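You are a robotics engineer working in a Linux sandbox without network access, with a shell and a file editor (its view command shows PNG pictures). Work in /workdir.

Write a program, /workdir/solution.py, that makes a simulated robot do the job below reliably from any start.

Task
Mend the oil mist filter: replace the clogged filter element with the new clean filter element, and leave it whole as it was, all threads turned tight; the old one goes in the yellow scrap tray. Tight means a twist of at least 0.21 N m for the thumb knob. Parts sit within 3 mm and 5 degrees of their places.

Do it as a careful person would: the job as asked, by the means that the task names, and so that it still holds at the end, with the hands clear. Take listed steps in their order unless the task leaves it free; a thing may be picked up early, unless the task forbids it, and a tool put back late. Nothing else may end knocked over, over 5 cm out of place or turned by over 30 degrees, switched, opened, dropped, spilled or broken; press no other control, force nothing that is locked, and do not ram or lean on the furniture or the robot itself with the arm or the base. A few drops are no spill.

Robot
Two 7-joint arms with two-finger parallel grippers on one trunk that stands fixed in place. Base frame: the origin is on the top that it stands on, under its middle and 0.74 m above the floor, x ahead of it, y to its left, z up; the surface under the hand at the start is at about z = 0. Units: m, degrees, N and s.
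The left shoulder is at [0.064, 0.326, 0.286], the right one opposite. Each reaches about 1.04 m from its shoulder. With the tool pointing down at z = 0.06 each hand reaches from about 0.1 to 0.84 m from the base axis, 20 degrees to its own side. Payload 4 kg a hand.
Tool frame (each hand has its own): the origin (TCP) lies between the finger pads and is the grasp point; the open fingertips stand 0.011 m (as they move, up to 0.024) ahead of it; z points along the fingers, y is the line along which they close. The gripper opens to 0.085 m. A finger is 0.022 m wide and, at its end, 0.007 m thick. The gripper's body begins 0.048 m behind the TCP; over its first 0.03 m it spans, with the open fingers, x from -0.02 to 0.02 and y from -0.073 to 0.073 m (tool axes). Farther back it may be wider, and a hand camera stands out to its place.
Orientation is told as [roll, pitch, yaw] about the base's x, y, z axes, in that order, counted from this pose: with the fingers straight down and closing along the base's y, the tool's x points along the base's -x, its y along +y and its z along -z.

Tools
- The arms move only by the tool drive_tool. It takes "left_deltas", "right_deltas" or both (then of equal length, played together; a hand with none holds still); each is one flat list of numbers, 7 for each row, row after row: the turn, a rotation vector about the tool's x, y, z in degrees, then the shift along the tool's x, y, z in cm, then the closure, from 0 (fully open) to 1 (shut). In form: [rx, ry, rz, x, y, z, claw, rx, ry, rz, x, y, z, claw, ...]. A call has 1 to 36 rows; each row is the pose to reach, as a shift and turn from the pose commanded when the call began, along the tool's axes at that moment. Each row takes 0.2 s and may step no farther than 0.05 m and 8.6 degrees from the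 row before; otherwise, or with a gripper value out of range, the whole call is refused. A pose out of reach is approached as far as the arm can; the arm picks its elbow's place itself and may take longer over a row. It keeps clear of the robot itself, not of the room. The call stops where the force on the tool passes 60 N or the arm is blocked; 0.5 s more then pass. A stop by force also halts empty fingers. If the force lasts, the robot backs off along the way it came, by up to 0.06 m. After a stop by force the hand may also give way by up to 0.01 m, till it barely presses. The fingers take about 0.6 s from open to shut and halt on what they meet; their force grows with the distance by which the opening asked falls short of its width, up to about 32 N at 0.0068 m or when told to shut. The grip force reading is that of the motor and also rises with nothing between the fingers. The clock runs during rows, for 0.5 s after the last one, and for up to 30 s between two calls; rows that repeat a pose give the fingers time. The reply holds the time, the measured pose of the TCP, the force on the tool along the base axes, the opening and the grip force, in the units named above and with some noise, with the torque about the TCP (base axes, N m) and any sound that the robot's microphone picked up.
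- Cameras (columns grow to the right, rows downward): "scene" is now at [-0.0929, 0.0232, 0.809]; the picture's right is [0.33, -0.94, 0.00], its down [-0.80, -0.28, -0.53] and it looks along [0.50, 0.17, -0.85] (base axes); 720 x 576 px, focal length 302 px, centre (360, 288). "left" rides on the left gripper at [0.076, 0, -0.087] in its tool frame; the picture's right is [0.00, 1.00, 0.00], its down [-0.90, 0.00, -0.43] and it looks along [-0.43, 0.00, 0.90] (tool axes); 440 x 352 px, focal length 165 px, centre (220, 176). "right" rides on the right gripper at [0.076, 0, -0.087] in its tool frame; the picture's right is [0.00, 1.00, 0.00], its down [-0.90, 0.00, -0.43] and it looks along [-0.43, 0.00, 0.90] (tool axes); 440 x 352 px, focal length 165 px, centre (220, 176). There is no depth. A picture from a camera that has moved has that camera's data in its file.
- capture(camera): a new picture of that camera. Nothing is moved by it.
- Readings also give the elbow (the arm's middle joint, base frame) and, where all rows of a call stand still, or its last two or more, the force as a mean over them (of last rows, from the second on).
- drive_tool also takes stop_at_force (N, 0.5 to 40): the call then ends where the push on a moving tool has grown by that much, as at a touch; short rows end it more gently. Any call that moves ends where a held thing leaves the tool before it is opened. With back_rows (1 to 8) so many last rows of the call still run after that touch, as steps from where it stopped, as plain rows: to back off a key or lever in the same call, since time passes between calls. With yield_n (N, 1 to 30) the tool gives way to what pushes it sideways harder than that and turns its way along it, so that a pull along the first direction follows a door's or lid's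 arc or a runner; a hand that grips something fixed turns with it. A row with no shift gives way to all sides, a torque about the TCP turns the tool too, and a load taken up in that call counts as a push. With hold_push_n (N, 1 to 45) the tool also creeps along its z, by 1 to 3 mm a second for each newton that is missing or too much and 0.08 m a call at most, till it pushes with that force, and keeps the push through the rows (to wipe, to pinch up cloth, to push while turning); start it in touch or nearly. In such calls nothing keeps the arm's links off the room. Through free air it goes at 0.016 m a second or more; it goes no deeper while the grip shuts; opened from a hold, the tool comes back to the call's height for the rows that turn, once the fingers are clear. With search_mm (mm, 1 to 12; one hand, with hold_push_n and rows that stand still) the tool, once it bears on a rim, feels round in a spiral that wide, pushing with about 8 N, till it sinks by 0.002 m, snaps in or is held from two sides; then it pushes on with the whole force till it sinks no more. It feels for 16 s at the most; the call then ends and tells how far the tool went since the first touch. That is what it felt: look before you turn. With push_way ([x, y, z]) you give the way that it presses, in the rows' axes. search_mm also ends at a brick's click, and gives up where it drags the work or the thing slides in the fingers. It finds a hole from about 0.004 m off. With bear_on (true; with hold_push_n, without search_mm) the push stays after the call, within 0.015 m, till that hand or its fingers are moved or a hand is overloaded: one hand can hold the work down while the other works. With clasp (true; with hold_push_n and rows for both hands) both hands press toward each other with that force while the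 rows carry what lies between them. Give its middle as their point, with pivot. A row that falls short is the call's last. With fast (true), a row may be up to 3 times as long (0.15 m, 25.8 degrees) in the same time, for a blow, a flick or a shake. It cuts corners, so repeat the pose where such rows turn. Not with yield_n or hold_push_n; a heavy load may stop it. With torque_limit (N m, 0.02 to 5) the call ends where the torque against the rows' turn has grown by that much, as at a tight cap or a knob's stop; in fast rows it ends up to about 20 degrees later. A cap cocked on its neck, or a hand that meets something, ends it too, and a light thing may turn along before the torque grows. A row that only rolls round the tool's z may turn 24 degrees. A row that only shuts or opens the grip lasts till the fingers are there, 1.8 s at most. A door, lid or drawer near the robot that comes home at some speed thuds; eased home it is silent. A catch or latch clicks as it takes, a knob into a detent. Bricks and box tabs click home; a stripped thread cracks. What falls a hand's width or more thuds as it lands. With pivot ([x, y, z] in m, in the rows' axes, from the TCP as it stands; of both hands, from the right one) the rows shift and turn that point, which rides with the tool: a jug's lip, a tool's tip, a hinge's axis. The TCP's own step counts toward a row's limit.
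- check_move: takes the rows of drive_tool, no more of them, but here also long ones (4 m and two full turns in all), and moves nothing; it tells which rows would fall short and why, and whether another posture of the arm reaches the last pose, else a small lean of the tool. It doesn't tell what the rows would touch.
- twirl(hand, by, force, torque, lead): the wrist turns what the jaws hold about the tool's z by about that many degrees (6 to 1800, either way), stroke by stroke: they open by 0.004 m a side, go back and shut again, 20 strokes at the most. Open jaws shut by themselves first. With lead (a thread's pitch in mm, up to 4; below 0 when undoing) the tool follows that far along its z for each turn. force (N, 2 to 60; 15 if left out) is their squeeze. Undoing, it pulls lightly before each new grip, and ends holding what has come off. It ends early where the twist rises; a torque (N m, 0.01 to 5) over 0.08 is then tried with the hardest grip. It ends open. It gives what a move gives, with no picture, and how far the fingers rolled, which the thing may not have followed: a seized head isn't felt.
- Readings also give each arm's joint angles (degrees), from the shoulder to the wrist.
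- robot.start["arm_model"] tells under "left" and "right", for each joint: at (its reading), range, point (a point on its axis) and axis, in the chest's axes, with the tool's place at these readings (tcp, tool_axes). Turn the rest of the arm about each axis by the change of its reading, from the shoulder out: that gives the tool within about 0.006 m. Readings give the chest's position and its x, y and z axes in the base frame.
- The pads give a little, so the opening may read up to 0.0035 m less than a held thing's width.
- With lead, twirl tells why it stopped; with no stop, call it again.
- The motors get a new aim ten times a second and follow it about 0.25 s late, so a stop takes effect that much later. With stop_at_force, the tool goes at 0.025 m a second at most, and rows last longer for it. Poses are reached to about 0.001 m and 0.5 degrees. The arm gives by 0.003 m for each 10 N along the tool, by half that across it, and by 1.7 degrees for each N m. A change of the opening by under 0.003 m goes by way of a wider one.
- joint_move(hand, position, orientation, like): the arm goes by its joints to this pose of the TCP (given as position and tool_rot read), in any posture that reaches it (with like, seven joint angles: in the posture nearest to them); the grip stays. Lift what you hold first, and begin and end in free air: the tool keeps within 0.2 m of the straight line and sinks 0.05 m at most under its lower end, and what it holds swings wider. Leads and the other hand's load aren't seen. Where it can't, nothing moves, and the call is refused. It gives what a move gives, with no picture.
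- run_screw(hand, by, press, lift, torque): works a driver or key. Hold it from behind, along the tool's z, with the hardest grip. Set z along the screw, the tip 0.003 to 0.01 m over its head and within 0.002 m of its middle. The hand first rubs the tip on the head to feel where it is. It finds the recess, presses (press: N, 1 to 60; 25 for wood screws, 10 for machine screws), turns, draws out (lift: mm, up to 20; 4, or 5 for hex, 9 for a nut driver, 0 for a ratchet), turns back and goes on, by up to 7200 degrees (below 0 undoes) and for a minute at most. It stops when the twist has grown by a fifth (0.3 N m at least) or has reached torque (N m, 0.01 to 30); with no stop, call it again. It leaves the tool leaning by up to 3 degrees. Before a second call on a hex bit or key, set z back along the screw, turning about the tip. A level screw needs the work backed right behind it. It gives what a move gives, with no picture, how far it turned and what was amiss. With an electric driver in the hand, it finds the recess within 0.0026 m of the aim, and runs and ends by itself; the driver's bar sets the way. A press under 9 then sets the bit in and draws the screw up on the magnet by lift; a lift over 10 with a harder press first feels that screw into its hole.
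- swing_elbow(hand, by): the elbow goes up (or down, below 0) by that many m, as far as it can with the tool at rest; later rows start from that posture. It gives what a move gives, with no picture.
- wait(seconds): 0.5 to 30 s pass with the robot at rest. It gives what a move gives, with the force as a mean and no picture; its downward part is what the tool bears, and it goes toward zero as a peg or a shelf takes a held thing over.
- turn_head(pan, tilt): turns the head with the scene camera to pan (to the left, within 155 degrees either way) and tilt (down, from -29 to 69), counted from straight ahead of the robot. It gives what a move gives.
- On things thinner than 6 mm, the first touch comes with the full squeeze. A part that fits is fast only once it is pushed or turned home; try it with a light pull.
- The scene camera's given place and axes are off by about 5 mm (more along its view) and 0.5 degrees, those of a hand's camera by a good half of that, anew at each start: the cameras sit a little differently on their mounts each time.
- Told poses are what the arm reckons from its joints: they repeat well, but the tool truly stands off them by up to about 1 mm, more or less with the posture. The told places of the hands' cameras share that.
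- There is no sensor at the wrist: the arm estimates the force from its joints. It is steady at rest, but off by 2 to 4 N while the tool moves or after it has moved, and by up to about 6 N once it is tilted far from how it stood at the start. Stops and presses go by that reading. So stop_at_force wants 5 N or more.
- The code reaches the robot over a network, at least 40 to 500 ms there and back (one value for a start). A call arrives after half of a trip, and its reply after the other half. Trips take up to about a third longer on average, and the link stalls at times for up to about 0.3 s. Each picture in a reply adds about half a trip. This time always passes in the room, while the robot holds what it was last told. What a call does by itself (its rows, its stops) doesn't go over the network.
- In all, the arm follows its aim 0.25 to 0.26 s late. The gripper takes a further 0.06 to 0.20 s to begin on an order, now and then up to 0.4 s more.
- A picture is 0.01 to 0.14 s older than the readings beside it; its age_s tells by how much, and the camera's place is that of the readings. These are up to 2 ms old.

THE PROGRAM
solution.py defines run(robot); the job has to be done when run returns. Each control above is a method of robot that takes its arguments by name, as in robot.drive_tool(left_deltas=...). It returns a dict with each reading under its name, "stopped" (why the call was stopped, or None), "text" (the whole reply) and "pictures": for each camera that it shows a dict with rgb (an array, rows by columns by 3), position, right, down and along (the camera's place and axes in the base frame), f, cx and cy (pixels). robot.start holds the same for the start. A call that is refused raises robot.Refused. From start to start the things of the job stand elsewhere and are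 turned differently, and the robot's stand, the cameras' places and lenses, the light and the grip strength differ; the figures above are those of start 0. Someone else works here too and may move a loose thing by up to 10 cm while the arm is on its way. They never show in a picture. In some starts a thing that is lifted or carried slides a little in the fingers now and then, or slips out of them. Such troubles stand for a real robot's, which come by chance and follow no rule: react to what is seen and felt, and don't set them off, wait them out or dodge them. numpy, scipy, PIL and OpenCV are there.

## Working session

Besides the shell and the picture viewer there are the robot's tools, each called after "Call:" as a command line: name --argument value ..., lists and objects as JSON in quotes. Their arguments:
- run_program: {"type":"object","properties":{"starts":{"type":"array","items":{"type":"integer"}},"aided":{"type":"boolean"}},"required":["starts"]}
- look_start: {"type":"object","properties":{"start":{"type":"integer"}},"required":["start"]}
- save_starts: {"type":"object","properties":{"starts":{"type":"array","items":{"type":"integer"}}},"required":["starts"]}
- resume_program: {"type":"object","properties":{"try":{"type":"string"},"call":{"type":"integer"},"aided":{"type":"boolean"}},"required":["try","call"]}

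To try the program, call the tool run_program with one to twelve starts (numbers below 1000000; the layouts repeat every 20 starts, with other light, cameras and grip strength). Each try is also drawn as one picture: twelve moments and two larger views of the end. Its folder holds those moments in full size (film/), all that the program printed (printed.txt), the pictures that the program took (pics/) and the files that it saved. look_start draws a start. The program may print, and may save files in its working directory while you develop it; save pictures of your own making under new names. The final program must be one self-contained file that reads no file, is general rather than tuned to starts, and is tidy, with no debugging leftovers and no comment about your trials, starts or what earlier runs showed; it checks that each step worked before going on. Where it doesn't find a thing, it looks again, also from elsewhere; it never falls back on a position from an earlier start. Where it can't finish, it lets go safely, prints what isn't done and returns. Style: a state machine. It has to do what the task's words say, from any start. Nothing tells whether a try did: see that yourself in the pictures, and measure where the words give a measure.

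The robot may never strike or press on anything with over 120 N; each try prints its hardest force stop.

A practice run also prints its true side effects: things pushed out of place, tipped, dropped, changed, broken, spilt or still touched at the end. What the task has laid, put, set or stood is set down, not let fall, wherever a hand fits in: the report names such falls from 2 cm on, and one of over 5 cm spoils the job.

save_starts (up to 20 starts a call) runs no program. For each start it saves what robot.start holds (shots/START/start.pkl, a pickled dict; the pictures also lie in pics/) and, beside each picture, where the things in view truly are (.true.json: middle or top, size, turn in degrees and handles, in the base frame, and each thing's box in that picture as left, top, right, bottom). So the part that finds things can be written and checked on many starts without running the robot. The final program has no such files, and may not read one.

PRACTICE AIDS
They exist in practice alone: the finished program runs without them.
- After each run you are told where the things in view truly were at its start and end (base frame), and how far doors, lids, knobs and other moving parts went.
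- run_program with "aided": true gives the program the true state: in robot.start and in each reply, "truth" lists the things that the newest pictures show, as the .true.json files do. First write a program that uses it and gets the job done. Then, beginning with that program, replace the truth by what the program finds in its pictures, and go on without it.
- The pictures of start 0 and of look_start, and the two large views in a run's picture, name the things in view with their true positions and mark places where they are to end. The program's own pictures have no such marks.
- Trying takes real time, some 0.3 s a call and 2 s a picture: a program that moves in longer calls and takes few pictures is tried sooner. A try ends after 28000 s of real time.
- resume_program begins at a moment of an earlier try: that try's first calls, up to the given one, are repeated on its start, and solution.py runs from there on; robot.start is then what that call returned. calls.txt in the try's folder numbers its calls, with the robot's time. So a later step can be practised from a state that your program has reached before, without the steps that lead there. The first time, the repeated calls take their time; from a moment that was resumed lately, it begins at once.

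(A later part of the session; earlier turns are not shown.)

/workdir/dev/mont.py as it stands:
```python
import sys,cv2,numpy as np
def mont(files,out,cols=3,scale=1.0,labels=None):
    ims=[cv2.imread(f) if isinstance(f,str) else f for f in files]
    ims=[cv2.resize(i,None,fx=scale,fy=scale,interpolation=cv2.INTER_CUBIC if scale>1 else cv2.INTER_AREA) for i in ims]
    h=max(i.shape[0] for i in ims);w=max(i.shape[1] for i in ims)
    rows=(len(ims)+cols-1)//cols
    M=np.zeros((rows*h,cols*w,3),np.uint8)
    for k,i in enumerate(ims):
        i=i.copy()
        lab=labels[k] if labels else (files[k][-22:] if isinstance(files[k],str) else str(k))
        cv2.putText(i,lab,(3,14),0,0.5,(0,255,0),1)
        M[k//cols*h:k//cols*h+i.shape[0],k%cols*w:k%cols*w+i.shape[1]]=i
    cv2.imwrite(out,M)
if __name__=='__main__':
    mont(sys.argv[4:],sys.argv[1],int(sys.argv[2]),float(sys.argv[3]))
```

```bash
cd /workdir; tail -c +29001 src/c_job.py; cat dev/wrap.py; cat dev/mk.sh
```

```text
been seen by this arm."""
        part = self.part
        if self.goal is Goal.TRAY:
            return part.resting and self.bench.in_tray(part)
        handy = arm is self.worker and rotation[2, 2] < -0.995
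        return self.goal is Goal.TABLE and handy and is_upright(part) and not self.bench.over_stand(part)

    @staticmethod
    def grasp_height(part):
        """The TCP's height for grasping an upright part by its upper end."""
        tips = part.centre[2] + max(0.002 - part.height / 2, part.height / 2 - 0.024)
        return tips + finger_reach(part.diameter)

    def safe_height(self, arm):
        """The TCP's height at which the hand and its load pass over the filter."""
        if self.hold is None or arm is not self.arm:
            return CLEAR_HEIGHT + 0.022
        return CLEAR_HEIGHT + self.hold[0][2] + half_height(self.part, self.hold[1]) - 0.004

    def awkwardness(self, arm, position, rotation, obstacles):
        """The cost of grasping or releasing the part in this pose; infinite if it cannot be done."""
        overhead = at_height(position, CLEAR_HEIGHT + self.part.height)
        if arm.posture(position, rotation) is None or arm.posture(overhead, rotation) is None:
            return np.inf
        boxes = hand_boxes(self.part.diameter, self.part.diameter + GRIP_SLACK)
        lowest = position[2] + min((grid(*boxes[0]) * [1, side, 1] @ rotation[2]).min() for side in (1, -1))
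        room = gaps(boxes, position, rotation, obstacles[obstacles[:, 2] > lowest])
        room = np.minimum(room, gaps(boxes, overhead, rotation, obstacles[obstacles[:, 2] > CLEAR_HEIGHT]))
        if lowest < 0 or room.min() < 0.001:
            return np.inf
        failures = sum(abs(rotation[:, 1] @ failed[:, 1]) > 0.9 for failed in self.failed_grasps)
        tight = ramp(room, np.array([0.008, 0.008, 0.01, 0.015, 0.025, 0.025]), 0).sum()
        return 4 * tight + 3 * failures + (arm.twist(position, rotation) / 70) ** 2

    def grasps(self, arm):
        """The (position, rotation, lean) of each way to close the fingers across the part."""
        part, axis = self.part, self.part.rotation[:, 2]
        reach = finger_reach(part.diameter)
        if on_end(part.rotation):
            upward = axis * np.sign(axis[2])
            tips = part.centre + (self.grasp_height(part) - reach - part.centre[2]) * upward
            ways = [(tips, tipped(upward) @ turn("z", arm.azimuth(tips) + twist)) for twist in range(-135, 136, 15)]
        else:
            inset = max(part.height / 2 - 0.015, 0) * (part is not self.clogged)
            ways = [(part.centre + inset * end - 0.011 * UP, turn("z", bearing(end))) for end in (axis, -axis)]
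        for tips, frame in ways:
            for lean in (0, -10, 10, -20, 20, -30, 30):
                rotation = frame @ FINGERS_DOWN @ turn("y", lean)
                corner = 0.011 * abs(np.sin(np.radians(lean)))
                yield tips + corner * frame[:, 2] - reach * rotation[:, 2], rotation, lean

    def plan_grasp(self):
        """The (arm, position, rotation) that suit the part best."""
        if self.part in self.bench.stack:
            return self.worker, *self.over_rod(self.grasp_height(self.part))
        options = []
        for arm in self.arms:
            obstacles = self.bench.obstacles(arm, self.part)
            detour = 3 * (arm is not self.worker) + 9 * (self.goal is Goal.TRAY and not self.bench.tray_spots(arm))
            options += [(self.awkwardness(arm, position, rotation, obstacles) + 2 * (lean != 0) + abs(lean) / 10
                         + detour, arm, position, rotation)
                        for position, rotation, lean in self.grasps(arm)]
        cost, *best = min(options, key=lambda option: option[0])
        if np.isinf(cost):
            raise Stuck(f"no hand can get at the {self.part.name}")
        return best

    def carrying_pose(self, centre, heading):
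        """The tool's pose that has the held part's middle at centre, and its axis upright or level."""
        offset, attitude = self.hold
        axis = FINGERS_DOWN @ attitude[:, 2]
        upward = axis * np.sign(axis[2]) if on_end(attitude) else UP - axis[2] * axis
        rotation = turn("z", heading) @ tipped(upward).T @ FINGERS_DOWN
        return centre - rotation @ offset, rotation

    def plan_place(self):
        """Where the held part is to rest, and the tool's pose for it."""
        bench, arm, part = self.bench, self.arm, self.part
        obstacles = bench.obstacles(arm, part)
        spots = [spot for spot in bench.free_spots(part, self.worker) if 0.2 < apart(spot, arm.shoulder) < 0.68]
        if self.goal is Goal.TRAY:
            spots = bench.tray_spots(arm) + spots
        for spot in spots[:300]:
            centre = spot + (part.height if on_end(self.hold[1]) else part.diameter) / 2 * UP
            poses = [self.carrying_pose(centre, arm.azimuth(spot) + twist) for twist in range(-120, 121, 20)]
            costs = [self.awkwardness(arm, *pose, obstacles) for pose in poses]
            if np.isfinite(min(costs)):
                return centre, *poses[np.argmin(costs)]
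        raise Stuck(f"there is no room for the {part.name}")

    def viewpoints(self, centre):
        """An arm and up to three of its poses that look at this place from different sides."""
        plans = []
        for arm in sorted(self.arms, key=lambda each: each is not self.worker):
            frame, distance = turn("z", arm.azimuth(centre)), apart(centre, arm.shoulder)
            middle = arm.station(arm.azimuth(centre), np.clip(distance, 0.24, 0.66), self.safe_height(arm))
            obstacles, poses = self.bench.obstacles(arm, self.part), []
            for shift in ((0, 0), (-0.09, 0.07), (-0.09, -0.07), (0, -0.08), (0, 0.08), (-0.15, 0), (0.07, 0)):
                pose = middle + frame @ [*shift, 0], frame @ FINGERS_DOWN
                if self.is_free(arm, *pose, obstacles):
                    poses.append(pose)
            plans.append((min(len(poses), 3) - 20 * abs(distance - np.clip(distance, 0.24, 0.66)), arm, poses[2::-1]))
        _, arm, poses = max(plans, key=lambda plan: plan[0] if plan[2] else -np.inf)
        if not poses:
            raise Stuck(f"no hand can get near the {self.part.name}")
        return arm, poses

    @staticmethod
    def is_free(arm, position, rotation, obstacles):
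        boxes = hand_boxes(WIDE_OPEN, WIDE_OPEN)
        return arm.posture(position, rotation) is not None and gaps(boxes, position, rotation, obstacles).min() > 0.015

    # ------------------------------------------------------------------------------ moving

    def rise(self, arm, guard=None):
        if arm.position[2] < self.safe_height(arm) - 0.003:
            if arm.move(at_height(arm.position, self.safe_height(arm)), guard=guard):
                raise Mishap("the hand is held down")

    def send_to_rest(self, arm):
        if apart(arm.position, arm.rest[0]) > 0.02:
            self.pass_over(arm, *arm.rest)

    def travel(self, arm, position, rotation):
        """Put the other arm to rest, and bring this one high over a pose."""
        for other in self.arms:
            if other is not arm:
                self.send_to_rest(other)
        self.arm = arm
        self.pass_over(arm, position, rotation)
        if self.hold is not None:
            self.check_grip()

    def pass_over(self, arm, position, rotation):
        """Go straight if the way is free and the elbow stays up, else on an arc round the shoulder."""
        self.rise(arm)
        if self.hold is None or arm is not self.arm:
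            arm.opening = WIDE_OPEN
        start, facing = arm.position, arm.rotation
        end = at_height(position, max(position[2], self.safe_height(arm)))
        obstacles, change = self.bench.obstacles(arm, None), to_rotvec(rotation @ facing.T)
        obstacles = obstacles[obstacles[:, 2] > CLEAR_HEIGHT]
        if self.hold is not None:
            obstacles = obstacles[apart(obstacles, self.part.centre) > 0.05]
        free = all(self.is_free(arm, start + share * (end - start), from_rotvec(share * change) @ facing, obstacles)
                   for share in (0.2, 0.4, 0.6, 0.8))
        twisting = abs(arm.twist(end, rotation) - arm.twist(start, facing)) > 35
        if twisting or abs(arm.reading("joint angles")[2]) > 30 or not (free or apart(start, end) < 0.03):
            height = max(0.24, end[2] + 0.02)
            arm.move(arm.station(arm.azimuth(start), SWING_RADIUS, height))
            arm.swing(arm.station(arm.azimuth(end), SWING_RADIUS, height), rotation)
        arm.move(end, rotation)

    def part_hands(self):
        """Draw the hands apart after a handover and bring them to rest, the empty one first."""
        for arm in sorted(self.arms, key=lambda each: each is self.arm):
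            back = 0.03 if arm is self.arm else 0.05
            arm.move(arm.position - back * arm.rotation[:, 2], step=0.01)
            arm.swing(*arm.rest)

    def lookouts(self):
        """Views of the table: first from the head, then from the hands at many places."""
        for arm in self.arms:
            self.send_to_rest(arm)
        self.link.call("turn_head", pan=10, tilt=64)
        yield self.bench.capture()
        right, left = self.arms
        for arm, azimuth, radius in ((right, 45, 0.35), (right, 65, 0.45), (right, 65, 0.62), (right, 45, 0.52),
                                     (right, 10, 0.55), (right, 10, 0.25), (left, -55, 0.3), (left, -10, 0.26),
                                     (left, 40, 0.26), (left, 80, 0.26), (left, 40, 0.5)):
            pose = arm.station(azimuth, radius, 0.22), turn("z", azimuth) @ FINGERS_DOWN
            if self.is_free(arm, *pose, self.bench.obstacles(arm, self.part)):
                self.travel(arm, *pose)
                yield self.bench.capture(arm)

    # ---------------------------------------------------------------------------- handling

    def grips_part(self, arm):
        return abs(arm.reading("grip_width") - self.part.diameter + 0.001) < 0.0045

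    def check_grip(self):
        if not self.grips_part(self.arm):
            raise Mishap(f"the {self.part.name} is not in the fingers")

    def close_on_part(self, position, rotation):
        arm = self.arm
        arm.opening = min(self.part.diameter + GRIP_SLACK, WIDE_OPEN)
        arm.move(position + (0.006 + min(self.part.height, 0.03)) * UP, rotation, step=0.01)
        if arm.move(position, rotation, step=0.004, guard=8) and arm.position[2] > position[2] + 0.003:
            raise Mishap(f"the fingers met something over the {self.part.name}")
        arm.grip(0)
        self.check_grip()

    def release(self, centre):
        arm, part = self.arm, self.part
        self.bench.note(part, centre, arm.rotation @ self.hold[1])
        self.hold = None
        arm.grip(part.diameter + GRIP_SLACK)
        arm.move(arm.position + 0.05 * UP, step=0.015)
        arm.grip(WIDE_OPEN)

    def follows_pull(self):
        """Whether the gripped knob comes along when the hand draws back a little."""
        before = self.arm.position[2]
        self.arm.roll(0, -0.005)
        if self.arm.position[2] > before + 0.002:
            return True
        self.arm.roll(0, 0.005)
        return False

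    def look_past_part(self):
        arm, (offset, attitude) = self.arm, self.hold
        self.bench.note(self.part, arm.position + arm.rotation @ offset, arm.rotation @ attitude)
        return self.bench.capture(arm)

    def measure_hold(self, view):
        """See how the part sits in the fingers by now; tells whether that is well enough."""
        arm, part = self.arm, self.part
        score, centre, rotation = refine(self.bench.masked([view], part, on_rod=True), part, part.centre,
                                         part.rotation, rise=0.003)
        offset = (centre - arm.position) @ arm.rotation * [1, 0, 1]
        if score < good_score(part) or abs(offset[0]) > 0.005:
            return False
        self.hold = offset, self.hold[1]
        return True

    def let_go(self):
        """Set down what is held and bring the hands clear, as far as that still works."""
        for action in (self.set_down, self.lower_here, self.finish):
            if self.hold is not None or action == self.finish:
                try:
                    action()
                except (Mishap, Stuck) as trouble:
                    print(f"While letting go: {trouble}")

    def lower_here(self):
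        arm = self.arm
        arm.move(at_height(arm.position, finger_reach(0)), step=0.004, guard=TOUCH)
        self.release(arm.position + arm.rotation @ self.hold[0])


def run(robot):
    Job(robot).run()


# ---- dev wrapper
import pickle as _pk, time as _tm, traceback as _tb, builtins as _bi
_T0=_tm.time();_log=open('log.txt','w');_rec=open('rec.pkl','wb')
np.set_printoptions(precision=4,suppress=True,linewidth=250)
def L(*a): _bi.print(*a,file=_log,flush=True)
def print(*a): L('PRINT',*a);_bi.print(*[str(x)[:150] for x in a])
class _Proxy:
    def __init__(s,robot):
        s.r=robot;s.start=robot.start;s.Refused=robot.Refused;s.n=0;s.job=None;s.T={};s.hook=None
        _pk.dump({k:v for k,v in robot.start.items() if k!='pictures'},_rec)
    def __getattr__(s,name):
        def f(**k):
            if s.hook: s.hook(name,k)
            s.n+=1
            if s.n>MAXCALLS or _tm.time()-_T0>MAXTIME: raise SystemExit('watchdog')
            try: r=getattr(s.r,name)(**k)
            except s.Refused as e:
                _pk.dump((name,k,str(e)),_rec);raise
            _pk.dump((name,k,r),_rec);_rec.flush()
            side=k.get('hand') or ('left' if 'left_deltas' in k else 'right' if 'right_deltas' in k else s.job.arm.side)
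            if name=='capture':
                t=r.get('truth') or [];T={x['name']:x for x in (t.get('things',t) if isinstance(t,dict) else t)};s.T.update(T)
                x=T.get(s.job.part.name) if s.job.steps else None;st=T.get('filter stand')
                L(s.n,'  capture',k['camera'],*( ['true',x['centre'],x['foot_top_z'],'tilt',x['tilt'],'yaw',x['yaw']] if x else []),*(['stand',st['centre'][:2],st['yaw']] if st else []))
            else:
                a={q:(np.round(v[-7:],2).tolist(),len(v)//7) if 'deltas' in q else np.round(v,3).tolist() if isinstance(v,list) else v for q,v in k.items() if q!='hand'}
                extra=[l for l in r['text'].split('\n') if l and not l.startswith(('left_','right_','stopped','time','chest','head'))]
                L(s.n,'  ',side[0].upper(),name[:5],*[v if 'deltas' in q else f'{q}={v}' for q,v in a.items()],'-> t',round(r['time']),r[side+'_position'],r[side+'_tool_rot'],'F',r[side+'_ft_force'],'Tz',r[side+'_wrist_torque'][2],'w',r[side+'_grip_width'],'j3',round(r[side+'_joint angles'][2]),r['stopped'] or '',extra or '')
            return r
        return f
def run(robot):
    p=_Proxy(robot);j=p.job=Job(p);tr=[]
    for st in State:
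        if st is not State.DONE:
            def w(f=getattr(j,st.name.lower()),st=st):
                tr.append(st.name.lower())
                L('==',st.name,*([j.part.name,j.goal.name,j.part.centre,j.part.rotation[:,2]] if j.steps else []),'stand',j.bench.stand.centre,'hold',None if j.hold is None else j.hold[0],'rt',round(_tm.time()-_T0))
                p.state=st
                return f()
            setattr(j,st.name.lower(),w)
    setup(j,p)
    try: j.run()
    except (Exception,SystemExit): L(_tb.format_exc());_bi.print(_tb.format_exc()[-500:])
    s=' '.join(tr).replace('approach grasp lift','agl').replace(' next_step',' |').replace('agl set_down |','S').replace('agl mount check_seat |','M')
    L('TRACE',p.n,s);_bi.print(p.n,'calls',round(_tm.time()-_T0),'s:',s[:500])
MAXCALLS=520;MAXTIME=1800
def setup(j,p): pass
#!/bin/bash
cd /workdir; cat src/a_see.py src/b_arm.py src/c_job.py "$@" > solution.py; python -m py_compile solution.py && echo built
```

```bash
cd /workdir; cat dev/mock.py; echo ------; cat dev/rec.py; echo -----; cat dev/t9.py; echo ----; cat dev/t6.py; echo; cat dev/lg.sh; ls runs | tail -30; df -h /workdir | tail -1
```

```text
"""Crude kinematic stand-in, only to shake out logic errors."""
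import sys,pickle,glob,json,time,importlib.util,traceback
import numpy as np,cv2
src=''.join(open(f'/workdir/src/{n}.py').read() for n in('a_see','b_arm','c_job'));import os;os.makedirs(f'/tmp/m{os.getpid()}');open(f'/tmp/m{os.getpid()}/sol.py','w').write(src)
sys.path.insert(0,f'/tmp/m{os.getpid()}');import sol;from sol import *
def fk(m,q):
    T=np.eye(4)
    for a0,a,p,ax in zip(m['at'],q,m['point'],m['axis']):
        R=from_rotvec(unit(np.array(ax))*(a-a0));M=np.eye(4);M[:3,:3]=R;M[:3,3]=p-R@p;T=T@M
    return T[:3,:3]@m['tcp']+T[:3,3]+[0,0,.286],T[:3,:3]@np.array(m['tool_axes']).T
COL={'pale':(215,210,205),'brown':(75,50,28),'red':(185,75,50),'blue':(70,110,160),'dark':(62,60,60),'grey':(104,102,102),'yellow':(180,142,45)}
class Mock:
    class Refused(Exception): pass
    def __init__(s,n,faults=()):
        s.start=pickle.load(open(f'/workdir/shots/{n}/start.pkl','rb'));T={};s.n=0;s.faults=list(faults);s.jm=0
        for f in glob.glob(f'/workdir/shots/{n}/pics/*.true.json'):
            t=json.load(open(f));T.update({x['name']:x for x in (t.get('things',t) if isinstance(t,dict) else t)})
        s.parts=make_parts();s.stand,s.tray,s.leaf=make_furniture()
        for th,k,o in((s.stand,'filter stand',0),(s.tray,'yellow scrap tray',0),(s.leaf,'filter leaflet',90)):
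            th.centre=at_height(T[k]['centre'],0);th.rotation=turn('z',T[k]['yaw']+o)
        for p in s.parts[1:]: p.centre=at_height(s.stand.centre,p.seat)
        e=T['clean filter element'];s.parts[0].centre=np.array(e['centre']);s.parts[0].rotation=turn('yz',[e['tilt'],e['yaw']])
        b=T['spares board'];s.board=grid([-.055,.055],[-.055,.055],[0,.015])@turn('z',b['yaw']).T+at_height(b['centre'],0)
        s.A={k:dict(p=np.array(s.start[k+'_position']),R=np.diag([-1.,1,-1]),w=.085,held=None) for k in('left','right')}
        s.scene=pickle.load(open('/workdir/runs/008_start2/s0.pkl','rb'));s.threaded=True
        s.arms={k:Arm(Link(s),k,0) for k in s.A}
    def reply(s,stopped=None,**k):
        s.n+=1;assert s.n<2500
        r=dict(stopped=stopped,text='',time=s.n,**k)
        for side,a in s.A.items():
            q=s.arms[side].posture(a['p'],a['R']);q=a.get('q',np.zeros(7)) if q is None else q;a['q']=q
            el=s.arms[side].shoulder+turn('yz',[q[1],q[0]*s.arms[side].mirror])@UP*.42
            r.update({side+'_position':a['p'].round(4),side+'_tool_rot':Rotation.from_matrix(a['R']@np.diag([-1.,1,-1])).as_euler('xyz',degrees=True).round(1),side+'_grip_width':a['w'],side+'_joint angles':q,side+'_elbow':el})
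        return r
    def floor(s,p):
        if apart(p.centre,s.stand.centre)<.004: return (THREAD_START+p.height/2) if p is s.parts[-1] else p.seat
        return half_height(p,p.rotation)+(.004 if apart(p.centre,s.tray.centre)<.04 else 0)
    def drive_tool(s,stop_at_force=None,**k):
        side='left' if 'left_deltas' in k else 'right';rows=np.array(k[side+'_deltas']).reshape(-1,7);a=s.A[side];p0,R0=a['p'],a['R'];knob=s.parts[-1]
        d=np.diff(np.r_[np.zeros((1,7)),rows],axis=0);assert len(rows)<=36
        if np.linalg.norm(d[:,3:6],axis=1).max()>5 or (np.linalg.norm(d[:,:3],axis=1).max()>(8.6 if abs(d[:,:2]).max()>0 else 24)): raise s.Refused('row')
        for r in rows:
            a['p']=p0+R0@r[3:6]/100;a['R']=R0@from_rotvec(r[:3])
            if s.n>4 and s.arms[side].posture(a['p'],a['R']) is None: print('   !! unreachable',side,a['p'].round(3),round(s.arms[side].twist(a['p'],a['R'])))
            w=.085*(1-r[6])
            if a['held'] and w>a['held'][0].diameter: a['held']=None
            if a['held']:
                p,o,Q=a['held']
                if p is knob and s.threaded:
                    if r is not None: a['p']=p0
                    continue
                p.centre=a['p']+a['R']@o;p.rotation=a['R']@Q
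                if stop_at_force and a['p'][2]<p0[2] and p.centre[2]<s.floor(p):
                    dz=s.floor(p)-p.centre[2];p.centre=p.centre+dz*UP;a['p']=a['p']+dz*UP;return s.reply('touch')
                for f in s.faults:
                    if f[0] in p.name and p.centre[2]>.165:
                        s.faults.remove(f);p.rotation=turn('yz',f[2]);p.centre=at_height(s.stand.centre+f[1],half_height(p,p.rotation)+f[1][2]);a['held']=None;a['w']=0;return s.reply('the held thing left the tool')
            else:
                a['w']=w;tip=a['p']+a['R'][:,2]*finger_reach(w)
                for p in s.parts:
                    o=(p.centre-a['p'])@a['R']
                    if w==0 and abs(o[1])<.01 and abs(o[0])<.03 and -.01<o[2]<finger_reach(p.diameter)+half_height(p,a['R'].T@p.rotation)-.002:
                        if not a['held'] or p.diameter>a['held'][0].diameter: a['held']=p,o,a['R'].T@p.rotation;a['w']=p.diameter-.001
                    if stop_at_force and 0<w<.02 and apart(tip,p.centre)<.01 and tip[2]<p.centre[2]+p.height/2:
                        a['p']=a['p']+(p.centre[2]+p.height/2-tip[2])*UP;return s.reply('touch')
        if a['held'] and a['held'][0] is knob and abs(rows[-1,2])>40 and apart(knob.centre,s.stand.centre)<.003 and knob.centre[2]<.155:
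            dz=-rows[-1,2]/360e3
            if s.threaded: knob.centre=knob.centre+dz*UP;a['p']=a['p']+dz*UP
            s.threaded=knob.centre[2]<THREAD_START+knob.height/2
        return s.reply()
    def joint_move(s,hand,position,orientation,like):
        a=s.A[hand];a['p']=np.array(position);a['R']=turn('xyz',orientation)@np.diag([-1.,1,-1]);s.jm+=1
        p,R=fk(s.start['arm_model'][hand],like);assert np.linalg.norm(p-a['p'])<.04 and np.linalg.norm(to_rotvec(R.T@a['R']))<2,(hand,p,a['p'],R,a['R'])
        if a['held']: p,o,Q=a['held'];p.centre=a['p']+a['R']@o;p.rotation=a['R']@Q
        return s.reply()
    def twirl(s,**k): p=s.parts[-1];p.centre=at_height(p.centre,p.seat);return s.reply('the twist at the wrist rose to the torque asked for')
    def wait(s,**k): return s.reply()
    turn_head=swing_elbow=wait
    def capture(s,camera):
        if camera=='scene': pic=dict(s.scene);size=(576,720)
        else:
            a=s.A[camera];R=a['R'];size=(352,440)
            pic=dict(position=a['p']+R@[.076,0,-.087],right=R[:,1],down=R@[-.903,0,-.43],along=R@[-.43,0,.903],f=165.3,cx=220,cy=176)
        v=View.__new__(View);v.position=np.array(pic['position']);v.axes=np.array([pic[k] for k in('right','down','along')]);v.focal=pic['f'];v.middle=np.array([pic['cx'],pic['cy']])-.5
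        im=np.full((size[0]*3,size[1]*3,3),(150,145,143),np.uint8)
        def paint(c,col):
            c=c[v.depth(c)>.02]
            if len(c)>2: cv2.fillConvexPoly(im,cv2.convexHull(np.round(v.project(c)*3+1).astype(np.int32)),col)
        paint(grid(span(-.1,.75,.03),span(-.42,.78,.03),[0]),(170,133,90));paint(s.board,(120,92,60));paint(s.board[1::2],(205,167,115))
        paint(s.leaf.points(),COL['pale']);paint(s.stand.points(),COL['grey']);paint(s.tray.points(),COL['yellow']);paint(lathe((.016,.066),(.04,.066))+s.stand.centre,COL['pale']);paint(lathe((.04,.052),(.046,.052))+s.stand.centre,(45,45,45))
        for p in sorted(s.parts,key=lambda p:p.centre[2]+p.height/2): paint(p.points(),COL[p.colour])
        pic['rgb']=cv2.resize(im,size[::-1],interpolation=cv2.INTER_AREA)
        return s.reply(pictures={camera:pic})
def go(n,faults=()):
    m=Mock(n,faults);j=Job(m);tr=[];t=time.time()
    for st in State:
        if st is not State.DONE:
            def w(f=getattr(j,st.name.lower()),st=st): tr.append(st.name.lower());return f()
            setattr(j,st.name.lower(),w)
    try: j.run()
    except Exception: traceback.print_exc()
    ok=all(np.linalg.norm(p.centre-at_height(m.stand.centre,p.seat))<.003 and (p.rotation[2,2]>.99 or p is m.parts[0]) for p in m.parts if p is not m.parts[1]) and apart(m.parts[1].centre,m.tray.centre)<.03
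    print(n,faults,'OK' if ok else 'FAIL',m.n,'calls',m.jm,'jm',round(time.time()-t),'s',' '.join(tr).replace('approach grasp lift','agl').replace(' next_step',' |'),flush=True)
if __name__=='__main__':
    for n in sys.argv[1:]: go(int(n))
------
import sys,pickle,glob,os
sys.path.insert(0,'/workdir/dev')
from mock import *
from mont import mont
np.set_printoptions(precision=1,suppress=True,linewidth=220)
def records(d):
    f=open(d+'/rec.pkl','rb');st=pickle.load(f);out=[]
    while True:
        try: out.append(pickle.load(f))
        except EOFError: return st,out
def tr(r):
    t=r.get('truth') or [];return {x['name']:x for x in (t.get('things',t) if isinstance(t,dict) else t)}
def states(d):
    """call number -> state line"""
    cur=None;S={}
    for l in open(d+'/log.txt'):
        if l.startswith('=='): cur=l
        elif l.split() and l.split()[0].isdigit(): S[int(l.split()[0])]=cur
    return S
def captures(d):
    st,R=records(d);S=states(d);rd=dict(st)
    for n,(name,k,r) in enumerate(R,1):
        if isinstance(r,str): continue
        rd.update(r)
        if name=='capture': yield n,k['camera'],S[n],dict(rd),tr(r)
NAMES=[p.name for p in make_parts()]
def partof(line): return next(n for n in NAMES if n in line)
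def tool(rd,side): return np.array(rd[side+'_position']),turn('xyz',rd[side+'_tool_rot'])@np.diag([-1.,1,-1])
def overlay(v,clouds,S=5,half=48,at=None):
    c=np.round(v.project(clouds[0]).mean(0) if at is None else at).astype(int)-half
    M=np.array([[S,0,(0.5-c[0])*S-.5],[0,S,(0.5-c[1])*S-.5]],float)
    im=cv2.warpAffine((v.rgb[:,:,::-1]*(0.6+0.4*v.seen[...,None])).astype(np.uint8),M,(int(2*half*S),int(2*half*S)),flags=cv2.INTER_CUBIC)
    for k,P in enumerate(clouds):
        for a in outline(v.project(P)[None],50,64)[0][0]: cv2.circle(im,tuple(np.round(M[:,:2]@a+M[:,2]).astype(int).tolist()),1,[(0,255,0),(0,0,255),(255,0,255)][k%3],-1)
    return im
-----
from rec import *
# usage: glob regex(state line) colour maxn
import re
P={p.name:p for p in make_parts()};ims=[];labs=[]
for d in sorted(glob.glob(sys.argv[1])):
    sel=[c for c in captures(d) if re.search(sys.argv[2],c[2]) and c[1]!='scene' and partof(c[2]) in c[4]]
    for n,cam,s,rd,T in [sel[int(k)] for k in sys.argv[3].split(',') if len(sel)>abs(int(k))-(int(k)<0)]:
        part=P[partof(s)];x=T[part.name];v=View(rd['pictures'][cam],np.zeros(6),[]);c=part.corners+x['centre']
        half=int(np.ptp(v.project(c),axis=0).max()*.75)+2;S=120/half
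        a=overlay(v,[],S,half,v.project(c).mean(0));v.rgb=np.dstack([v.maps[part.colour]*255]*3);b=overlay(v,[c],S,half)
        ims.append(np.vstack([a,b]));labs.append(f'{d[9:]} {n}')
mont(ims[:24],'v/a.png',8,labels=labs)
----
import sys; sys.path.insert(0,'/workdir/dev')
from mock import *
from mont import mont
np.set_printoptions(precision=3,suppress=True,linewidth=220)
def load(f):
    p=pickle.load(open(f,'rb'));p['T']={t['name']:t for t in p['truth']};return p
ims=[]
for d in sorted(glob.glob('runs/00[89]_start*')):
    n=int(d.split('start')[1]);m=Mock(n)
    m.A['right'].update(p=np.array([.38,-.24,.24]),R=turn('z',16)@FINGERS_DOWN);m.A['left'].update(p=np.array([.22,.6,.26]),R=turn('z',59)@FINGERS_DOWN)
    p=load(d+'/s0.pkl');m.capture=lambda camera:m.reply(pictures={camera:p})
    j=Job(m);b=j.bench;v=b.capture();t=time.time();out=[]
    for th,tt in((b.leaflet,m.leaf),(b.stand,m.stand),(b.tray,m.tray)):
        s,c,R=b.find_flat(v,th,BENCH_MIDDLE,BENCH_RADIUS);b.note(th,c,R)
        out.append(f'{s:.2f} {1000*apart(c,tt.centre):4.0f} {(bearing(R[:,0])-bearing(tt.rotation[:,0])+45)%90-45:5.1f} |')
    t1=time.time()
    s,c,R=b.find_anyhow([v],j.clean,BENCH_MIDDLE,BENCH_RADIUS)
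    print(n,*out,f'{s:.2f}',c-m.parts[0].centre,R[:,2],round(t1-t,1),round(time.time()-t1,1),flush=True)
    b.map_clutter(v);b.masked([v],j.clean)
    im=(v.rgb[:,:,::-1]*(0.5+0.5*v.seen[...,None])).astype(np.uint8)
    for q in v.project(b.clutter).round().astype(int):
        if 0<=q[0]<720 and 0<=q[1]<576: im[q[1],q[0]]=(0,0,255)
    for q in v.project(b.free_spots(j.bench.parts[3],j.worker)).round().astype(int): im[q[1],q[0]]=(0,255,0)
    ims.append(im)
mont(ims[:6],'v/a.png',3)

#!/bin/bash
# usage: lg.sh rundir from to
awk -v a=$2 -v b=$3 '{ if ($1 ~ /^[0-9]+$/) n=$1; if (n>=a && n<=b) print }' /workdir/runs/$1/log.txt | sed -E 's/\["(right|left) joints allow[^"]*"\]?//; s/; the commanded pose is now the measured one//; s/-?0\.0, /0, /g; s/  +/ /g; s/, /,/g; s/stop_at_force/saf/; s/ \((right|left) hand\)//' | cut -c1-${4:-230}
007_start13
007_start9
008_start0
008_start10
008_start11
008_start12
008_start13
008_start16
008_start18
008_start2
008_start3
008_start4
008_start7
008_start8
009_start1
009_start17
009_start19
009_start9
010_start0
010_start1
010_start14
010_start15
010_start17
010_start19
010_start2
010_start3
010_start4
010_start5
010_start6
010_start9
/dev/vda        252G  3.0G   79G   4% /
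```

```bash
cd /workdir; cat dev/t8.py; echo; export OMP_NUM_THREADS=1; cd dev; cd ..; python -W ignore dev/t9.py 'runs/010_start*' 'clogged' 0,2,-1
```

```text
from rec import *
for d in sorted(glob.glob(sys.argv[1])):
    out=[]
    for n,cam,s,rd,T in captures(d):
        if cam!='scene' and rd[cam+'_gripper_force']>10 and partof(s) in T:
            x=T[partof(s)];p,R=tool(rd,cam);o=(np.array(x['centre'])-p)@R
            h=np.array(s.split('hold [')[1].split(']')[0].split(),float)
            e=(o-h)*1e3
            out.append(f"{partof(s)[:4]}({e[0]:.0f},{e[2]:.0f},t{x['tilt']})"+('!!' if np.abs(e).max()>2 or x['tilt']>2 else ''))
    print(d[5:],rd['right_gripper_force'],' '.join(out))
```

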